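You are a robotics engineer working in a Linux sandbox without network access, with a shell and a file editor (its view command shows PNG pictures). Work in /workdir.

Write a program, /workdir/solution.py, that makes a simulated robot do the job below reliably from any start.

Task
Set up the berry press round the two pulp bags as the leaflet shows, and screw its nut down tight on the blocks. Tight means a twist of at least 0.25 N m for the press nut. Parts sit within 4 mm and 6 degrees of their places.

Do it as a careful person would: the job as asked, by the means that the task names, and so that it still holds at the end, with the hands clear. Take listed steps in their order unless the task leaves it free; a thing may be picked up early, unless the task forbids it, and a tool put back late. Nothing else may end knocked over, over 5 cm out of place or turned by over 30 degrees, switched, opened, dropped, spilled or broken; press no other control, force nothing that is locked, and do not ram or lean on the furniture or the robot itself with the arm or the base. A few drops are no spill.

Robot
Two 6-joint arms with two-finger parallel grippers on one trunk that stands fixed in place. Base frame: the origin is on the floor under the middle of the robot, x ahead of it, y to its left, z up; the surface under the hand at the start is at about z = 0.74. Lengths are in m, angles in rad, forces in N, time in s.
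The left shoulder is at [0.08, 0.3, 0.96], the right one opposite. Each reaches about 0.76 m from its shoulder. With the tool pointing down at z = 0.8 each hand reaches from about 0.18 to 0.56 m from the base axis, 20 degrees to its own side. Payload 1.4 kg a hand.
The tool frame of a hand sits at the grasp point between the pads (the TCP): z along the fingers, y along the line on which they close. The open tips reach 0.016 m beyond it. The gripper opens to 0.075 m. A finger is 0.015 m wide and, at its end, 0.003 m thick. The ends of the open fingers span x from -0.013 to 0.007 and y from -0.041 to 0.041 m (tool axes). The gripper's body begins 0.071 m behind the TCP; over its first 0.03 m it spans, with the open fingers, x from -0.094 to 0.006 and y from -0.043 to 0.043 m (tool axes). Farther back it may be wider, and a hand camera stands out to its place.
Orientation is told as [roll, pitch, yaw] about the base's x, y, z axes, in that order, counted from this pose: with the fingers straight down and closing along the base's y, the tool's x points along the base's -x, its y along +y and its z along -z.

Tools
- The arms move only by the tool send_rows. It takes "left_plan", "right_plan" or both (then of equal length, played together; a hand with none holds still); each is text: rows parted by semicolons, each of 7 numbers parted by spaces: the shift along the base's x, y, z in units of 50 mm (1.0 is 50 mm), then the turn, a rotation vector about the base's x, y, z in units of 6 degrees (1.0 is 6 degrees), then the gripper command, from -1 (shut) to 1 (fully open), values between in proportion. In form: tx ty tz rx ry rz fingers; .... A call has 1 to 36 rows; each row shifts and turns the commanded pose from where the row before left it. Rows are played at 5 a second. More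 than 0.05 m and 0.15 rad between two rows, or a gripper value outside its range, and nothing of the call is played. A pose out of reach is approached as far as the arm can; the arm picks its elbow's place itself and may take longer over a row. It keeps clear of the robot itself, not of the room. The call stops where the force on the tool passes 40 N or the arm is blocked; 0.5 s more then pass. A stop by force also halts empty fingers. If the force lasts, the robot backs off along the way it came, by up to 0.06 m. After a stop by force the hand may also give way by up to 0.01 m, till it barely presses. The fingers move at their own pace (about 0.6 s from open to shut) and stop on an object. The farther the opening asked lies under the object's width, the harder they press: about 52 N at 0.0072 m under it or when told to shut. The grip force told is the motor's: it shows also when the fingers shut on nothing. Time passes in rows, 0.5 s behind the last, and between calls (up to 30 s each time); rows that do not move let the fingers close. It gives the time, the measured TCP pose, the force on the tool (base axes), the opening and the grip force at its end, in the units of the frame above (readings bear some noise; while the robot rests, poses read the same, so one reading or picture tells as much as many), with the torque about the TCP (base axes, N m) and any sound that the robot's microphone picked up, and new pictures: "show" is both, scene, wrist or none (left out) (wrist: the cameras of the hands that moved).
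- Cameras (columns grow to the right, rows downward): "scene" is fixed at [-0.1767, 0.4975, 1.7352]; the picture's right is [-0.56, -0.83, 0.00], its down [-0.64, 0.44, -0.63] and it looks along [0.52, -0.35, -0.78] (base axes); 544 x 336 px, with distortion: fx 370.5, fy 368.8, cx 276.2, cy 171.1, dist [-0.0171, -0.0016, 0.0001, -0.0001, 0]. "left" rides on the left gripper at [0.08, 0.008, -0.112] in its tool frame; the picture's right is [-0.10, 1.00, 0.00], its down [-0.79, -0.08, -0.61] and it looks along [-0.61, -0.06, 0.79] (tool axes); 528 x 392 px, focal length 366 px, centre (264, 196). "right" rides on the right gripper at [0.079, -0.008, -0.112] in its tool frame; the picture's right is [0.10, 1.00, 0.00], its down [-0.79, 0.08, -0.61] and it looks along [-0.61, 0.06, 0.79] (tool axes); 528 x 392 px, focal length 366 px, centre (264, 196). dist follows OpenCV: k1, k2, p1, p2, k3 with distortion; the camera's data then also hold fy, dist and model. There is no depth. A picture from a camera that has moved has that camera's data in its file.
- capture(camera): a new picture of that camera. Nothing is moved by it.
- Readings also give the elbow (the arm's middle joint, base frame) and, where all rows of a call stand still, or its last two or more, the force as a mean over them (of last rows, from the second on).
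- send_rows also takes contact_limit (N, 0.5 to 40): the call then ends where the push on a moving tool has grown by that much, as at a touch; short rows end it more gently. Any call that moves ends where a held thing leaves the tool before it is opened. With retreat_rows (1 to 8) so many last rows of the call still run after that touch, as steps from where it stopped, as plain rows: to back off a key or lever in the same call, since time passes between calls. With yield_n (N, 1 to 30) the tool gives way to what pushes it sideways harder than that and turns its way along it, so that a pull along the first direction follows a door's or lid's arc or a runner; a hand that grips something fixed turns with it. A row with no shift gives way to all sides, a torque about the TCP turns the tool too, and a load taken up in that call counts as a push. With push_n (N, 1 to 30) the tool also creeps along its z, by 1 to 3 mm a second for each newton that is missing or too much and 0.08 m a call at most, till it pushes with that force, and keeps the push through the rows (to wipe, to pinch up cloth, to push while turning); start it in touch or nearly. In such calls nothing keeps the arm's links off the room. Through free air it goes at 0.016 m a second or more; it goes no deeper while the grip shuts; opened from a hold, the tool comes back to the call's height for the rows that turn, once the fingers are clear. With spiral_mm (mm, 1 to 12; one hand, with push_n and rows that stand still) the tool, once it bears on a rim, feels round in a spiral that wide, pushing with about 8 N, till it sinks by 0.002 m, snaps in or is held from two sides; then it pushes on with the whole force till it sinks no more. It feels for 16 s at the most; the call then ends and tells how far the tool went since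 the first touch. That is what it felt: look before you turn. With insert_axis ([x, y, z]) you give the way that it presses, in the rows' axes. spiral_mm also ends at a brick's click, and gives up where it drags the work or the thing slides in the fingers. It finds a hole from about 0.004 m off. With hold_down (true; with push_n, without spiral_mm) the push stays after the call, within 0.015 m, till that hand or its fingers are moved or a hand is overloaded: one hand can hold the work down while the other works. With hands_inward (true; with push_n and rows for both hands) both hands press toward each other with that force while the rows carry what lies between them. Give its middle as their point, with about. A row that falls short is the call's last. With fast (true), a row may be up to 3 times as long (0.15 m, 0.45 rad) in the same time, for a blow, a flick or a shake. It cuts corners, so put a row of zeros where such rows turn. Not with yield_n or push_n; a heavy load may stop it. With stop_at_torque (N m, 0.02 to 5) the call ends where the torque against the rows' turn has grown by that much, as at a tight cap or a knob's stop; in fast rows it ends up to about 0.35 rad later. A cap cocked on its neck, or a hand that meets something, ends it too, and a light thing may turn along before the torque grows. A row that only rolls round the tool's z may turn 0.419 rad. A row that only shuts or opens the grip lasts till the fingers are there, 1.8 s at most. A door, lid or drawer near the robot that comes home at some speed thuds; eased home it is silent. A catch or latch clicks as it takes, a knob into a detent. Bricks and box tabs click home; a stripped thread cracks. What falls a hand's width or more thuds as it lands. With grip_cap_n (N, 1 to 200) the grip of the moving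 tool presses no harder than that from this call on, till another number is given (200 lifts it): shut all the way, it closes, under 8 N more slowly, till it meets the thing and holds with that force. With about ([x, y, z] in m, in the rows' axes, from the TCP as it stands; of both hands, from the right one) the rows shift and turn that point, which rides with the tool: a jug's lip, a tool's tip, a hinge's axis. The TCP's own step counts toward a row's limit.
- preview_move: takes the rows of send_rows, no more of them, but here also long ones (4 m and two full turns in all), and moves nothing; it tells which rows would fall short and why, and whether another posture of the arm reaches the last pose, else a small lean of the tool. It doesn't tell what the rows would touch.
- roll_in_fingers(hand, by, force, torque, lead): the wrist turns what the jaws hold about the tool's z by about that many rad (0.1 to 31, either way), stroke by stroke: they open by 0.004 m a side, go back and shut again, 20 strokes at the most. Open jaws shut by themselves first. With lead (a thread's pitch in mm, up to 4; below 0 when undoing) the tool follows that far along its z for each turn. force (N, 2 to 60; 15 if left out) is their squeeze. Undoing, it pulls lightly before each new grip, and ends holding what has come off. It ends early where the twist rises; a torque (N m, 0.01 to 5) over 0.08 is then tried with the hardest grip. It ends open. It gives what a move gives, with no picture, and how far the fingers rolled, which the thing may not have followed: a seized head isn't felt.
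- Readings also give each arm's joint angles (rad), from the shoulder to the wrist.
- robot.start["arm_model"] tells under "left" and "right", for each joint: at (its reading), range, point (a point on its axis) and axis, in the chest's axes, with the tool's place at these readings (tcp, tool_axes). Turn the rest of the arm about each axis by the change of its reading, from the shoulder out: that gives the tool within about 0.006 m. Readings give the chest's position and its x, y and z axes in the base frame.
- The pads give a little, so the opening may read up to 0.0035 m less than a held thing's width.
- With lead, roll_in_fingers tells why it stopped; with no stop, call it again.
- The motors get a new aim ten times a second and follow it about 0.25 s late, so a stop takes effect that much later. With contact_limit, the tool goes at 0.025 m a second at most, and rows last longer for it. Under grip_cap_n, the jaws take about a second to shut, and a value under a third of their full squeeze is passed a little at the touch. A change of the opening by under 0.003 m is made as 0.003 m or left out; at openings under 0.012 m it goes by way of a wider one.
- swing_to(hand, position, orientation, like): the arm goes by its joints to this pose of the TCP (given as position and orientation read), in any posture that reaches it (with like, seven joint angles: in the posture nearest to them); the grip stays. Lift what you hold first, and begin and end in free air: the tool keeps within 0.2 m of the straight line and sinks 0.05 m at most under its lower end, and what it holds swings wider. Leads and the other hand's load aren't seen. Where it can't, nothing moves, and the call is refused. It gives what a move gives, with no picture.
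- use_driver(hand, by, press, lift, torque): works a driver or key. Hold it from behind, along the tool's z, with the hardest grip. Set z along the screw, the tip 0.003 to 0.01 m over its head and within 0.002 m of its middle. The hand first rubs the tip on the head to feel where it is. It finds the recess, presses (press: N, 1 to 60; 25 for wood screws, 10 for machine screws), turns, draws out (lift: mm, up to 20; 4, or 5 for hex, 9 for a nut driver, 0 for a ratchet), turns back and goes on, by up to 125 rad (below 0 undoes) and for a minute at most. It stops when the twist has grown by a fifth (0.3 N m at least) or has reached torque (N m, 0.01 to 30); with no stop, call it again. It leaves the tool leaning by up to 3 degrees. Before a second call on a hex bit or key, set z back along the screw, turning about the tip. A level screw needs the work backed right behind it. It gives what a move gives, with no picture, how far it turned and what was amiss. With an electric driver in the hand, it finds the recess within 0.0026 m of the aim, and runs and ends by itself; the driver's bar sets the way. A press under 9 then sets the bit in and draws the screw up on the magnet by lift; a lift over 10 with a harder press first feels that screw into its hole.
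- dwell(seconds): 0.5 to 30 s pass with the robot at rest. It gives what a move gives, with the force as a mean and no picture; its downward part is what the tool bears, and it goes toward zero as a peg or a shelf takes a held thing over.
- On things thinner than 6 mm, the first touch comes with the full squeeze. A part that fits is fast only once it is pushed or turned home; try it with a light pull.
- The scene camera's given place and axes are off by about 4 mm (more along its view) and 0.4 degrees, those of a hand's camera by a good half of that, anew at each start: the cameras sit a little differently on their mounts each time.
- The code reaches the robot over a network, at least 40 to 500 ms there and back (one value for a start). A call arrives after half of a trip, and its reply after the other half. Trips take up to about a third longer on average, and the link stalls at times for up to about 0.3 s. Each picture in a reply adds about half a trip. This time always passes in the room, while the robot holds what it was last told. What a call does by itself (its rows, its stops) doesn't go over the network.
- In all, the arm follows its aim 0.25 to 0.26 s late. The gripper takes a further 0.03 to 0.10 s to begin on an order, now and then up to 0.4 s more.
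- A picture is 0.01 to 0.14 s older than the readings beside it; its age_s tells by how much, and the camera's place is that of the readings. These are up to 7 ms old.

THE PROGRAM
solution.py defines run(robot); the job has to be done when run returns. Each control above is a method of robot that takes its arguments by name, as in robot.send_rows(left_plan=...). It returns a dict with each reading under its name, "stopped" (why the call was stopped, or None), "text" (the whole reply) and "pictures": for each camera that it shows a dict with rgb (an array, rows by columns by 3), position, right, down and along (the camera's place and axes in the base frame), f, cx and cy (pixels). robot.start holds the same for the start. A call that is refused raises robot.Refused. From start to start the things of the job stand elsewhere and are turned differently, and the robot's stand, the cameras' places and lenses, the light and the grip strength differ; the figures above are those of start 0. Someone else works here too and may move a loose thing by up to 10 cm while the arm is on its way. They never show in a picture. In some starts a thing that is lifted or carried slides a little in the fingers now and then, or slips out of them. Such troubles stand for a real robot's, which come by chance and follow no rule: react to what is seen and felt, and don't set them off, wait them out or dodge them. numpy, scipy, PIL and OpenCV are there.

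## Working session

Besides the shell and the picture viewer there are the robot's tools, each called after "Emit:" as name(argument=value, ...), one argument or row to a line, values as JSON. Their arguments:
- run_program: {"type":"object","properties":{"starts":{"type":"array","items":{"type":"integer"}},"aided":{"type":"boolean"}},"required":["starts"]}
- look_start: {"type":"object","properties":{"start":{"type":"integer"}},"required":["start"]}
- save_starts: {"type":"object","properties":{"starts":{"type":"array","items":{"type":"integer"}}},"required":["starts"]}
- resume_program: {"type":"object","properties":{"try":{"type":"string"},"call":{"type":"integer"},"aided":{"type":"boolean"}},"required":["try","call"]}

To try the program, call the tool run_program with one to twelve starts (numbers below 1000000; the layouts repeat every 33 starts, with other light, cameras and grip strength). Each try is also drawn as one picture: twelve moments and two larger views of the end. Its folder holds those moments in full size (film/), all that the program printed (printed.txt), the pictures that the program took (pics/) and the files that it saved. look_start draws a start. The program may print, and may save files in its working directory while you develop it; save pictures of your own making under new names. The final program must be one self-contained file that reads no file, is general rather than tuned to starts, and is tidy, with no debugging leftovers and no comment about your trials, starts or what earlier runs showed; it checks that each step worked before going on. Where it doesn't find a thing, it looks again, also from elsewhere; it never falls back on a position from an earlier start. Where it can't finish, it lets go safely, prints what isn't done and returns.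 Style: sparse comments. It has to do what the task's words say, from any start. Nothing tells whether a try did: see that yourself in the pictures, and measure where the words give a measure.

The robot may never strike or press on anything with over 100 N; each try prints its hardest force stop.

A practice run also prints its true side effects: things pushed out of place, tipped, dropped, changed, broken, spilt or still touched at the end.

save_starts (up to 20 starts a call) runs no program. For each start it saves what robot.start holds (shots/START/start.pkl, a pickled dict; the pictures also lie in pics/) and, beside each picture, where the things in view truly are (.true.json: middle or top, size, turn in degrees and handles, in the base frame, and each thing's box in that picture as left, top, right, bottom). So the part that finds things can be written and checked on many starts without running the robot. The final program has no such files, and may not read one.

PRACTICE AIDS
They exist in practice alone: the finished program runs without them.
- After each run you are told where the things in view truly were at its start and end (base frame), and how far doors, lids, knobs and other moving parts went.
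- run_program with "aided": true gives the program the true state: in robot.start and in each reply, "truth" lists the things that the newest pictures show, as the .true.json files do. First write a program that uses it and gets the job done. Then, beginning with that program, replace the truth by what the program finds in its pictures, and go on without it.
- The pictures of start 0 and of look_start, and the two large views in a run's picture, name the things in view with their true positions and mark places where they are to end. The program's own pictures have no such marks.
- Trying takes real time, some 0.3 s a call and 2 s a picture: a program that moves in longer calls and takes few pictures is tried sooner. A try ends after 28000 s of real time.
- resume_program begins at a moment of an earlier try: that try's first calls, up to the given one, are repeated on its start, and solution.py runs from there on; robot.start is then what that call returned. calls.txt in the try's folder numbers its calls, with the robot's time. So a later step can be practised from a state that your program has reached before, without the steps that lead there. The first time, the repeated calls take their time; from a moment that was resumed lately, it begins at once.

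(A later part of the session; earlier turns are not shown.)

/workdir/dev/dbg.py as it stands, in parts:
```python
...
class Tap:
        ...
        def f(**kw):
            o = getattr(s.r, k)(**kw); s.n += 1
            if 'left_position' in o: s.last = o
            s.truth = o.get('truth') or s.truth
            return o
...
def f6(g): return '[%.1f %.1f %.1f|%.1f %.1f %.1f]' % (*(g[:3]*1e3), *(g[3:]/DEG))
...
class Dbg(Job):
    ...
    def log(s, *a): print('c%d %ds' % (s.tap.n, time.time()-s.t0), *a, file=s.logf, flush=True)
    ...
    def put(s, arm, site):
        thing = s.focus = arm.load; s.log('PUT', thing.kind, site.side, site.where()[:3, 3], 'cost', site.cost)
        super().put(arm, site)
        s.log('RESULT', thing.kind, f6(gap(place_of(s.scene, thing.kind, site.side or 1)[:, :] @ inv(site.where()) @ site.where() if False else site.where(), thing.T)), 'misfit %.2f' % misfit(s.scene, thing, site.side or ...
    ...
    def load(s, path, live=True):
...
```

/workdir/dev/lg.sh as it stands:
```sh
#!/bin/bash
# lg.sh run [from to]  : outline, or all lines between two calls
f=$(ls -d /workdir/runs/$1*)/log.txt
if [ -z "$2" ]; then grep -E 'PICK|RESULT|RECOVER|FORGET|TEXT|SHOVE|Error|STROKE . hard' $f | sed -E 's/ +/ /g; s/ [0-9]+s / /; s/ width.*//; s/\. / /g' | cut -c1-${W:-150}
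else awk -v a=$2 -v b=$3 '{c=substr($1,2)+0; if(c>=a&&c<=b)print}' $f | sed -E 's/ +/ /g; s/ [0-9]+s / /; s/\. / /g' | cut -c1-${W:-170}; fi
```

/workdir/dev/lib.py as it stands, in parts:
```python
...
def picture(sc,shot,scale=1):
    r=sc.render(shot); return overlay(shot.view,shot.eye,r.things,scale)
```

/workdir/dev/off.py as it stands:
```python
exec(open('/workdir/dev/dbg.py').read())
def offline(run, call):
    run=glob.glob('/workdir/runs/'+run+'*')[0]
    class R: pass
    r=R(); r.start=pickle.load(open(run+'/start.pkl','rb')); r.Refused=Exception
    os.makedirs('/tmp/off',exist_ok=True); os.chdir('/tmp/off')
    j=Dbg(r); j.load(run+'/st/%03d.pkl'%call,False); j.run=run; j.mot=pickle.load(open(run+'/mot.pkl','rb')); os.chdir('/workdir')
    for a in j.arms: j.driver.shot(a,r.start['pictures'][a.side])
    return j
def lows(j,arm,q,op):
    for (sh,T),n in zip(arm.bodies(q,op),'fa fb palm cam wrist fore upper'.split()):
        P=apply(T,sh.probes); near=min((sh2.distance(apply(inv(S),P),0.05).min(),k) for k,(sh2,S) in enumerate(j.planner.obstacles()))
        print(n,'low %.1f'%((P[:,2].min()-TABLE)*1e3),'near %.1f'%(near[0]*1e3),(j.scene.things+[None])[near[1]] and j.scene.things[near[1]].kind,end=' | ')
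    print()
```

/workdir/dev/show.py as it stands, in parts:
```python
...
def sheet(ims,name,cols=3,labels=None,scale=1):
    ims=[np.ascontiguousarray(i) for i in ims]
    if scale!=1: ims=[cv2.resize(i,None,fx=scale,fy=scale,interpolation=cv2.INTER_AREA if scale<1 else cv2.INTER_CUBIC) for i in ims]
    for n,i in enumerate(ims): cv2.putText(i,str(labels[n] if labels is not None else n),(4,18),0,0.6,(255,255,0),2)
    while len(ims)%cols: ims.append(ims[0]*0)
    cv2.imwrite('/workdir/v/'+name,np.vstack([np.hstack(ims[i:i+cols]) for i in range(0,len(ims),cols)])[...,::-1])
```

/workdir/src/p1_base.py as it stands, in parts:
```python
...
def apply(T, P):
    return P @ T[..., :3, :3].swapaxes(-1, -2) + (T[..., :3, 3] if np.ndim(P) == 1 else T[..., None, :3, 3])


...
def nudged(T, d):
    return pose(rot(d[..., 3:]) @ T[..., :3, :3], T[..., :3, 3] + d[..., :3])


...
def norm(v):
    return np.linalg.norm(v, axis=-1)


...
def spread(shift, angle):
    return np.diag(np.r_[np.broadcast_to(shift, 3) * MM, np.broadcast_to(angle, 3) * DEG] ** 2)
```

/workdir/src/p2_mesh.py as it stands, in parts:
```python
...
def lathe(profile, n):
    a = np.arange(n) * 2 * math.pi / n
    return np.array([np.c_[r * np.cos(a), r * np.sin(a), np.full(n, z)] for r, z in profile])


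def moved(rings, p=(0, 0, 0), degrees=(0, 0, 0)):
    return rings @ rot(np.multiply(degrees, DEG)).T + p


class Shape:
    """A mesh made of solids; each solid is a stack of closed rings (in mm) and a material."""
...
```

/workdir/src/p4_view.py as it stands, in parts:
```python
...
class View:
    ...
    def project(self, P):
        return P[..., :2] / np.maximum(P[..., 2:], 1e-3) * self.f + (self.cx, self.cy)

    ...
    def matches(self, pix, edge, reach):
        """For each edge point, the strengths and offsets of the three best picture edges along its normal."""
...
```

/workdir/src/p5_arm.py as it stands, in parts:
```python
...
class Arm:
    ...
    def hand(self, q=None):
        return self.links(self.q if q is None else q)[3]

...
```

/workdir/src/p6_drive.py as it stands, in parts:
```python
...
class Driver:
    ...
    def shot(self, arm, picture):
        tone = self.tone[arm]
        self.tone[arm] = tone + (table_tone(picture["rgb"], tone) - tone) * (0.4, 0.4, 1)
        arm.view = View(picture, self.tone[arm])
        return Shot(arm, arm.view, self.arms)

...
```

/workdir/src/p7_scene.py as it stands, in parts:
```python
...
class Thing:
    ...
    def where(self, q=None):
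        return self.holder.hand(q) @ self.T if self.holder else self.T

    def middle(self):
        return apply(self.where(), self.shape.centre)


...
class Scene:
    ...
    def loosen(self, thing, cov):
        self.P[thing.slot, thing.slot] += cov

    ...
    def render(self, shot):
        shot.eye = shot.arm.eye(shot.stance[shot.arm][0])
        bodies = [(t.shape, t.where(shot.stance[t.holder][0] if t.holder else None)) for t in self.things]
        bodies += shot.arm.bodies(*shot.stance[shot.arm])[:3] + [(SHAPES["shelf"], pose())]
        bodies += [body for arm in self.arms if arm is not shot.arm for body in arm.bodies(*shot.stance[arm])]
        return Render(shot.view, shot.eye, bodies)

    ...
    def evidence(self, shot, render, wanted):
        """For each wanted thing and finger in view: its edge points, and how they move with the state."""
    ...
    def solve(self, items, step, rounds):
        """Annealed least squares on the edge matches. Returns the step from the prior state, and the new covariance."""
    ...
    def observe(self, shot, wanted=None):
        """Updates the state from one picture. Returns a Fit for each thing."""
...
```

View /workdir/v/a.png

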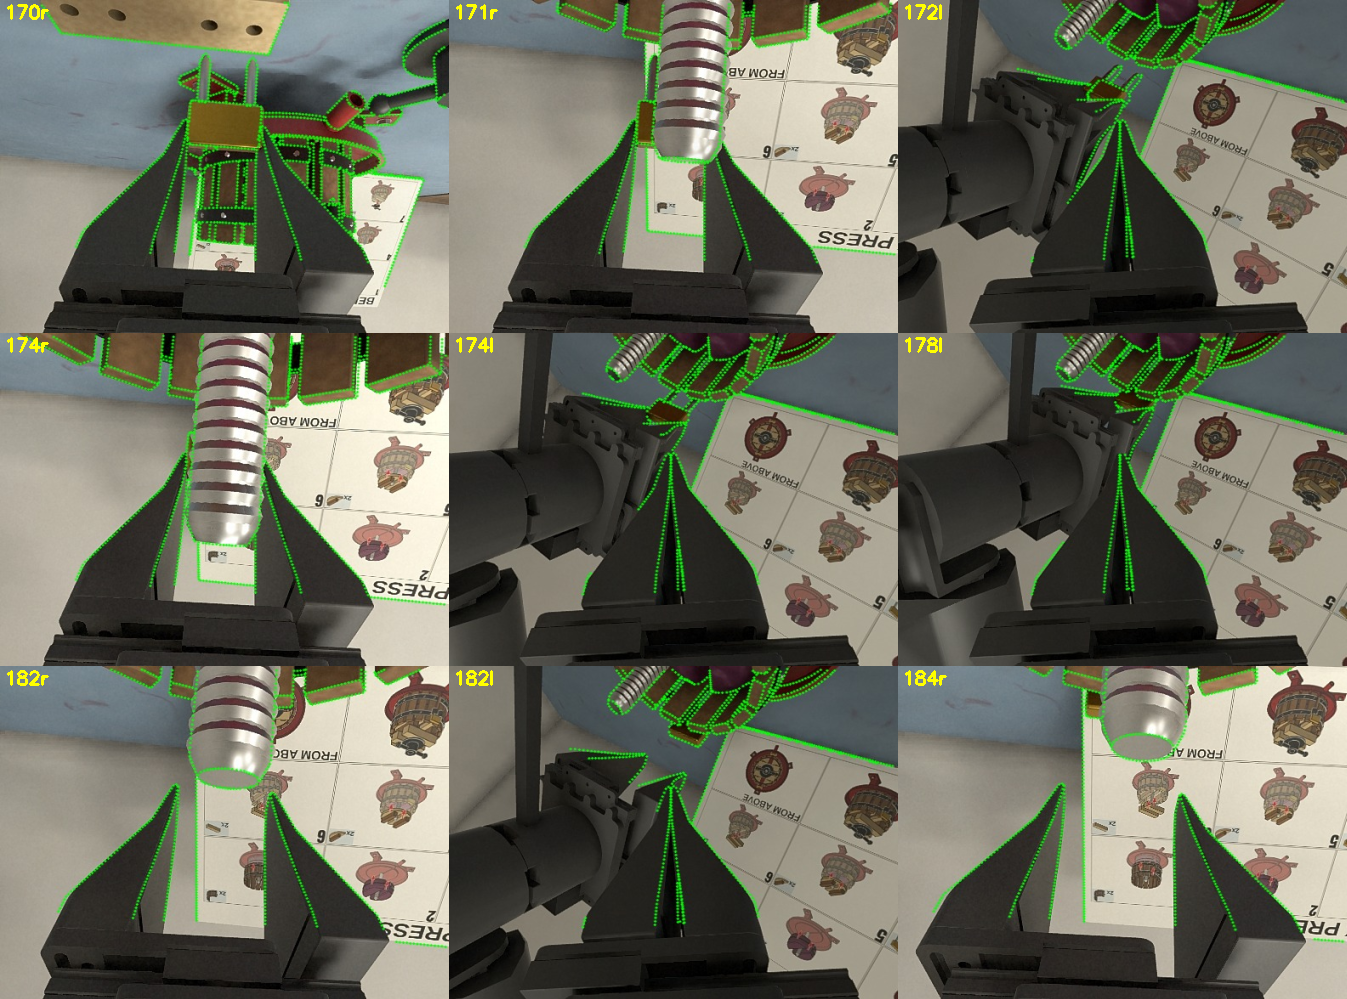

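```bash
cd /workdir; ls runs/023_start64/pics | head -5; ls runs/023_start64/pics | wc -l; cat >> dev/off.py <<'E'
def stance(j,n):
    for m in j.mot:
        if m['n']<=n: j.arms[m['side']=='right'].q=m['q']
def shot_at(j,n,side,op=None):
    stance(j,n); arm=j.arms[side=='right']
    if op is not None: arm.opening=op
    pic=dict(pickle.load(open(j.run+'/start.pkl','rb'))['pictures'][side]); pic['rgb']=cv2.imread(j.run+'/ov/%03d_%s_raw.jpg'%(n,side))[...,::-1].copy()
    j.driver.shot(arm,pic); j.driver.shot(arm,pic)
    return j.driver.shot(arm,pic)
def zoom(j,sh,t,z,size=440):
    u,v=sh.view.project(apply(inv(sh.arm.eye(sh.stance[sh.arm][0])),t.middle()))
    return cv2.getRectSubPix(picture(j.scene,sh,z),(size,size),(u*z,v*z))
E
cat > dev/t12.py <<'E'
exec(open('/workdir/dev/off.py').read())
ims=[]
for run,c0,side,cs in (('023_start64',112,'right',(114,116,118)),('023_start64',163,'right',(None,None,170)),('023_start33',110,'left',(None,None,116))):
    j=offline(run,c0); arm=j.arms[side=='right']
    ns=sorted(int(os.path.basename(f)[:3]) for f in glob.glob(j.run+'/ov/*_%s.jpg'%side)); ns=[n for n in ns if c0<n<=cs[2]]
    stance(j,ns[1]); t=min(j.scene.of('staple'),key=lambda t:norm(t.middle()-arm.hand()[:3,3]))
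    j.scene.loosen(t,spread((3,3,0),(0,0,2)))
    for n in ns[:2]: sh=shot_at(j,n,side,0.0536); j.scene.observe(sh)
    ims.append(zoom(j,sh,t,4))
    stance(j,ns[2]-1); T=inv(arm.hand())@t.T; T[1,3]=0; j.scene.put(t,T,spread((0.01,1,0.01),(2,0.01,2)),arm); arm.load=t
    sh=shot_at(j,ns[2],side,0.0335); j.scene.observe(sh); ims.append(zoom(j,sh,t,4))
sheet(ims[::2]+ims[1::2],'a.png',3)
E
python3 dev/t12.py
```

```text
000_left.json
000_left.png
000_right.json
000_right.png
000_scene.json
468
```

View /workdir/v/a.png

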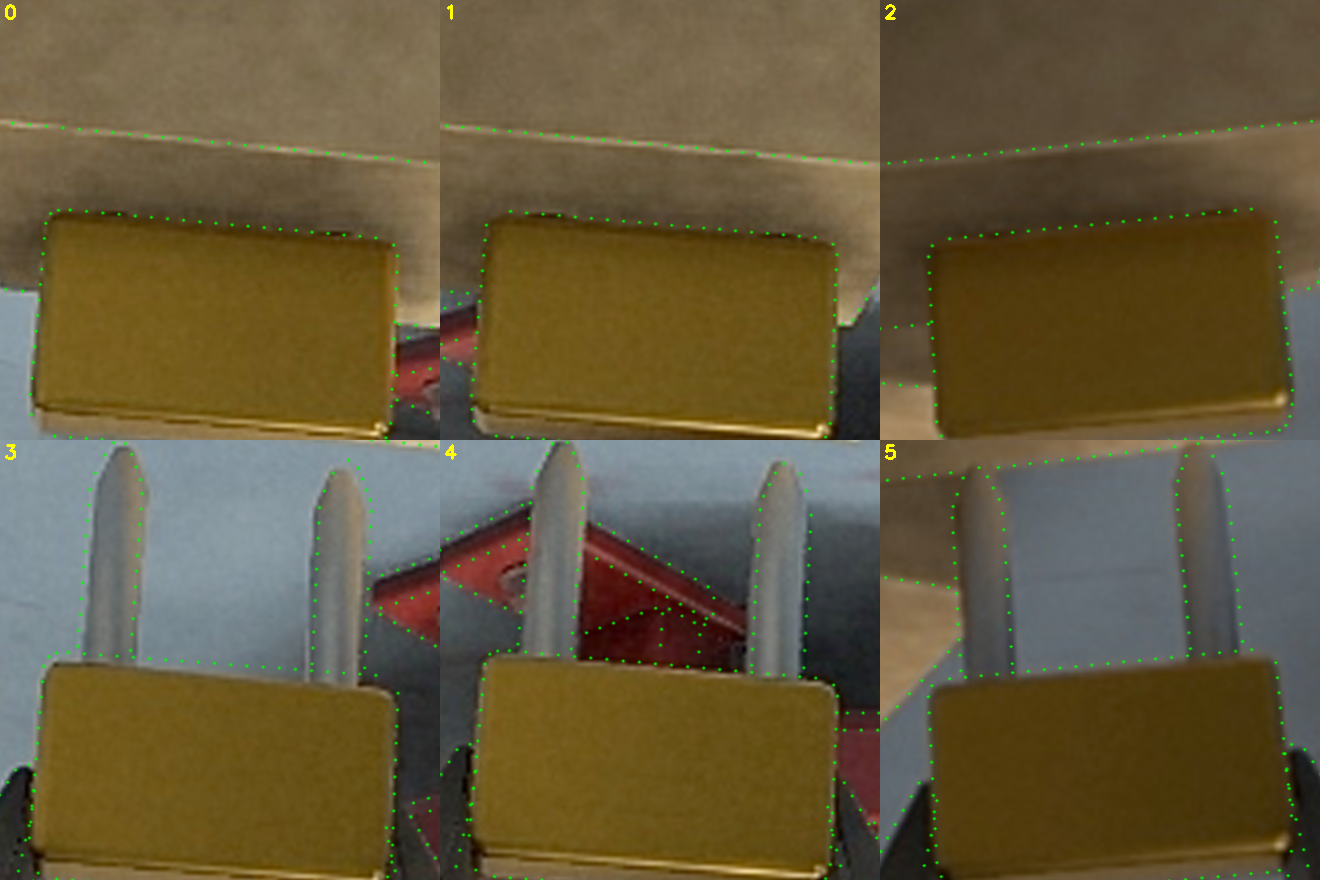

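```bash
cd /workdir; cat > dev/t13.py <<'E'
exec(open('/workdir/dev/off.py').read())
from scipy.optimize import least_squares
cases=[]
for run in ('023_start64','023_start33','023_start37'):
  L=open(glob.glob('runs/'+run+'*')[0]+'/log.txt').read().split('\n')
  for i,l in enumerate(L):
    if 'PICK staple' not in l: continue
    c0=int(l.split()[0][1:]); side='left' if 'left' in l else 'right'
    ns=[]
    for m in L[i+1:]:
        if 'PUT' in m or 'RECOVER' in m: break
        if ' see ' in m: ns.append(int(m.split()[0][1:]))
    if len(ns)<3: continue
    j=offline(run,c0); arm=j.arms[side=='right']
    stance(j,ns[1]); t=min(j.scene.of('staple'),key=lambda t:norm(t.middle()-arm.hand()[:3,3]))
    j.scene.loosen(t,spread((3,3,0),(0,0,2)))
    for n in ns[:2]: sh=shot_at(j,n,side,0.0536); j.scene.observe(sh)
    stance(j,ns[2]-1); T=inv(arm.hand())@t.T; T[1,3]=0; j.scene.put(t,T,spread((0.7,1,0.7),(2,0.01,2)),arm); arm.load=t
    sh=shot_at(j,ns[2],side,0.0335); j.scene.observe(sh); cases.append((j,sh,t,l.split('grip')[1][-18:]))
def solids(p):
    hl,ht,z0,z1,ch,r,tip,tl,rt,sp=p
    C=[(x, y, *(0, ch)[::k * x * y]) for x, y in ((1, 1), (-1, 1), (-1, -1), (1, -1)) for k in (1, -1)]
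    yield np.array([[(x * (hl - d - a), y * (ht - d - b), z) for x, y, a, b in C] for d, z in ((ch, z0), (0, z0+ch), (0, z1-ch), (ch, z1))]), BRASS
    for x in (-sp, sp): yield moved(lathe([(rt, tip), (r, tip+tl), (r, z0)], 10), (x, 0, 0)), STEEL
p=np.array([16.8,4.9,24,43.9,0.7,2.6,0,4,1,11.5]); p0=p.copy(); sd=np.array([.3,.3,.5,.3,.2,.3,1,1,.3,.3])
for it in range(4):
    S=Shape(solids(p)); dV=[(Shape(solids(p+0.01*e)).verts-S.verts)/0.01 for e in np.eye(len(p))]; rows=[]; N=len(p)+6*len(cases); H=np.zeros((N,N)); b=np.zeros(N); q=[]
    for k,(j,sh,t,name) in enumerate(cases):
        t.shape=S; r=j.scene.render(sh); item=next(j.scene.evidence(sh,r,[t])); e=item['edge']; st,off=sh.view.matches(item['pix'],e,4)
        w=st*np.exp(-0.5*(off/1.3)**2); o=(w*off).sum(1)/(w.sum(1)+1e-9); w=w.sum(1)/(w.sum(1)+.15); q.append(w.mean())
        R=t.where(sh.stance[sh.arm][0])[:3,:3]; J=np.zeros((len(o),N))
        for i,d in enumerate(dV): J[:,i]=(((d[e['ends'][:,0]]*(1-e['t'])+d[e['ends'][:,1]]*e['t'])@R.T)*item['J'][:,:3]).sum(1)
        sl=slice(len(p)+6*k,len(p)+6*k+6); J[:,sl]=item['J']@item['M'][:,t.slot]
        H+=J.T@(J*w[:,None]); b+=J.T@(w*o); H[sl,sl]+=np.linalg.inv(spread(0.6,(1,0.4,1)))
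    H[:len(p),:len(p)]+=np.diag(sd**-2); b[:len(p)]+=(p0-p)/sd**2
    x=np.linalg.solve(H,b); p=p+x[:len(p)]
    for k,(j,sh,t,name) in enumerate(cases): t.T=nudged(t.T,x[len(p)+6*k:][:6])
    print(p.round(2),np.round(q,2))
S=Shape(solids(p))
for j,sh,t,name in cases:
    t.shape=S; T=t.T; j.scene.loosen(t,SLIDE); f=j.scene.observe(sh)[t]; print(name,f6(gap(T,t.T)),'%.2f'%f.edges)
E
python3 dev/t13.py
```

```text
[16.82  5.06 24.28 43.64  0.91  2.55 -0.33  4.16  0.98 11.2 ] [0.65 0.69 0.64 0.79 0.65 0.76]
[16.79  5.27 24.55 43.52  0.92  2.6  -0.24  4.08  1.1  11.11] [0.68 0.73 0.67 0.81 0.71 0.8 ]
[16.78  5.38 24.83 43.37  0.82  2.62 -0.06  4.01  1.15 11.08] [0.7  0.73 0.69 0.81 0.72 0.8 ]
[16.74  5.58 25.22 43.15  0.69  2.62  0.18  4.01  1.16 11.07] [0.75 0.75 0.73 0.81 0.73 0.79]
tilt 42 width 33.6 [0.3 0.0 0.3|-0.0 1.5 -0.1] 0.76
tilt 42 width 33.6 [0.3 -0.0 1.2|-0.5 1.4 -0.9] 0.73
tilt 42 width 33.6 [0.6 0.0 0.0|0.1 2.4 0.3] 0.75
tilt 21 width 33.6 [0.4 -0.0 0.2|-0.1 1.2 0.1] 0.78
tilt 35 width 33.6 [0.1 -0.0 -0.1|0.1 0.2 0.2] 0.69
tilt 14 width 33.6 [0.2 -0.0 0.4|-0.2 1.0 -0.1] 0.77
```

```bash
cd /workdir; sed -i 's/sd=np.array(\[.3,.3,.5,.3,.2,.3,1,1,.3,.3\])/sd=np.array([.3,.02,.5,.3,.2,.3,1,1,.3,.3]); p0[1]=5.1/' dev/t13.py; python3 dev/t13.py | tail -8
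```

```text
[16.8   5.11 24.71 43.44  0.74  2.62 -0.07  4.08  1.15 11.08] [0.7  0.73 0.69 0.81 0.72 0.79]
[16.77  5.11 24.99 43.28  0.58  2.62  0.16  4.03  1.17 11.07] [0.74 0.75 0.73 0.82 0.73 0.79]
tilt 42 width 33.6 [0.2 0.0 0.5|-0.1 1.1 -0.2] 0.75
tilt 42 width 33.6 [0.3 -0.0 1.2|-0.5 1.7 -1.0] 0.73
tilt 42 width 33.6 [0.6 0.0 0.2|0.3 2.6 0.5] 0.75
tilt 21 width 33.6 [0.4 -0.0 -0.1|0.2 1.1 0.3] 0.79
tilt 35 width 33.6 [0.2 -0.0 -0.1|0.0 0.3 0.1] 0.69
tilt 14 width 33.6 [0.2 -0.0 0.4|-0.1 1.0 -0.0] 0.77
```

```bash
cd /workdir; for r in 023_start33 023_start35 023_start37 023_start64; do grep BAD runs/$r/log.txt | awk '{c=substr($1,2)+0; if (r!="023_start33" || c<248) print r,$0}' r=$r | sed -E 's/ +/ /g; s/\[.*\]//; s/023_//'; done; dev/lg.sh 023_start35 50 60 | cut -c1-110
```

```text
start33 c46 246s see l bag n158 e0.72 c0.91  BAD:leaflet
start37 c57 286s see rl bag n126 e0.54 c0.81  BAD:block
start37 c129 552s see l staple n40 e0.16 c0.05  BAD:staple
start37 c235 930s see r nut n273 e0.06 c0.27  BAD:nut
start64 c123 564s see l staple n47 e0.30 c0.11  BAD:staple
start64 c142 617s see l staple n42 e0.25 c0.13  BAD:staple
start64 c155 652s see rl staple n86 e0.21 c0.57  BAD:staple
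start64 c241 981s see rl block n127 e0.80 c0.95  BAD:bag
c50 see rl bag n131 e0.60 c0.87 [1.5 0.3 0.9|-0.4 2.1 -0.0] 
c51 move r 4 [-0.0 -0.5 -3.3|-0.3 0.7 -0.1] F [ 4 3 -5.] op 46.3
c52 move r 4 [-0.5 0.2 -1.9|0.1 -0.0 0.0] F [ 6 5 -5.] op 46.3
c53 move r 4 [1.9 1.8 1.6|0.2 -0.4 -0.1] F [-0 -0 -5.] op 46.3
c54 move r 4 [0.1 0.4 0.9|-0.2 0.2 0.0] F [-5 -3 -1.] op 46.3
c55 see rl bag n131 e0.53 c0.86 [-0.1 0.2 0.3|-0.0 0.5 0.0] 
c55 let go
c56 move r 1 [-0.6 -0.2 -1.0|-0.3 0.4 0.2] F [-6 -5 -2.] op 46.3
c58 move r 4 [1.1 0.7 -0.1|-0.1 -0.1 -0.1] F [ 2 -0 -4.] op 55.4
c59 see rl bag n87 e0.63 c0.93 [-3.7 0.2 -0.9|-1.4 0.4 -0.5] 
c59 RESULT bag [-4.0 0.3 -0.3|-1.6 1.1 -0.4] misfit 0.97
c59 PICK bag(596,-58,817 y-90 l1) right grip [ 34 -34 59.] tilt 49 width 47.2
c60 move l 1 [-1.3 -0.3 0.3|-0.2 0.2 -0.1] F [ 4 -0 3.] op 0.0
```

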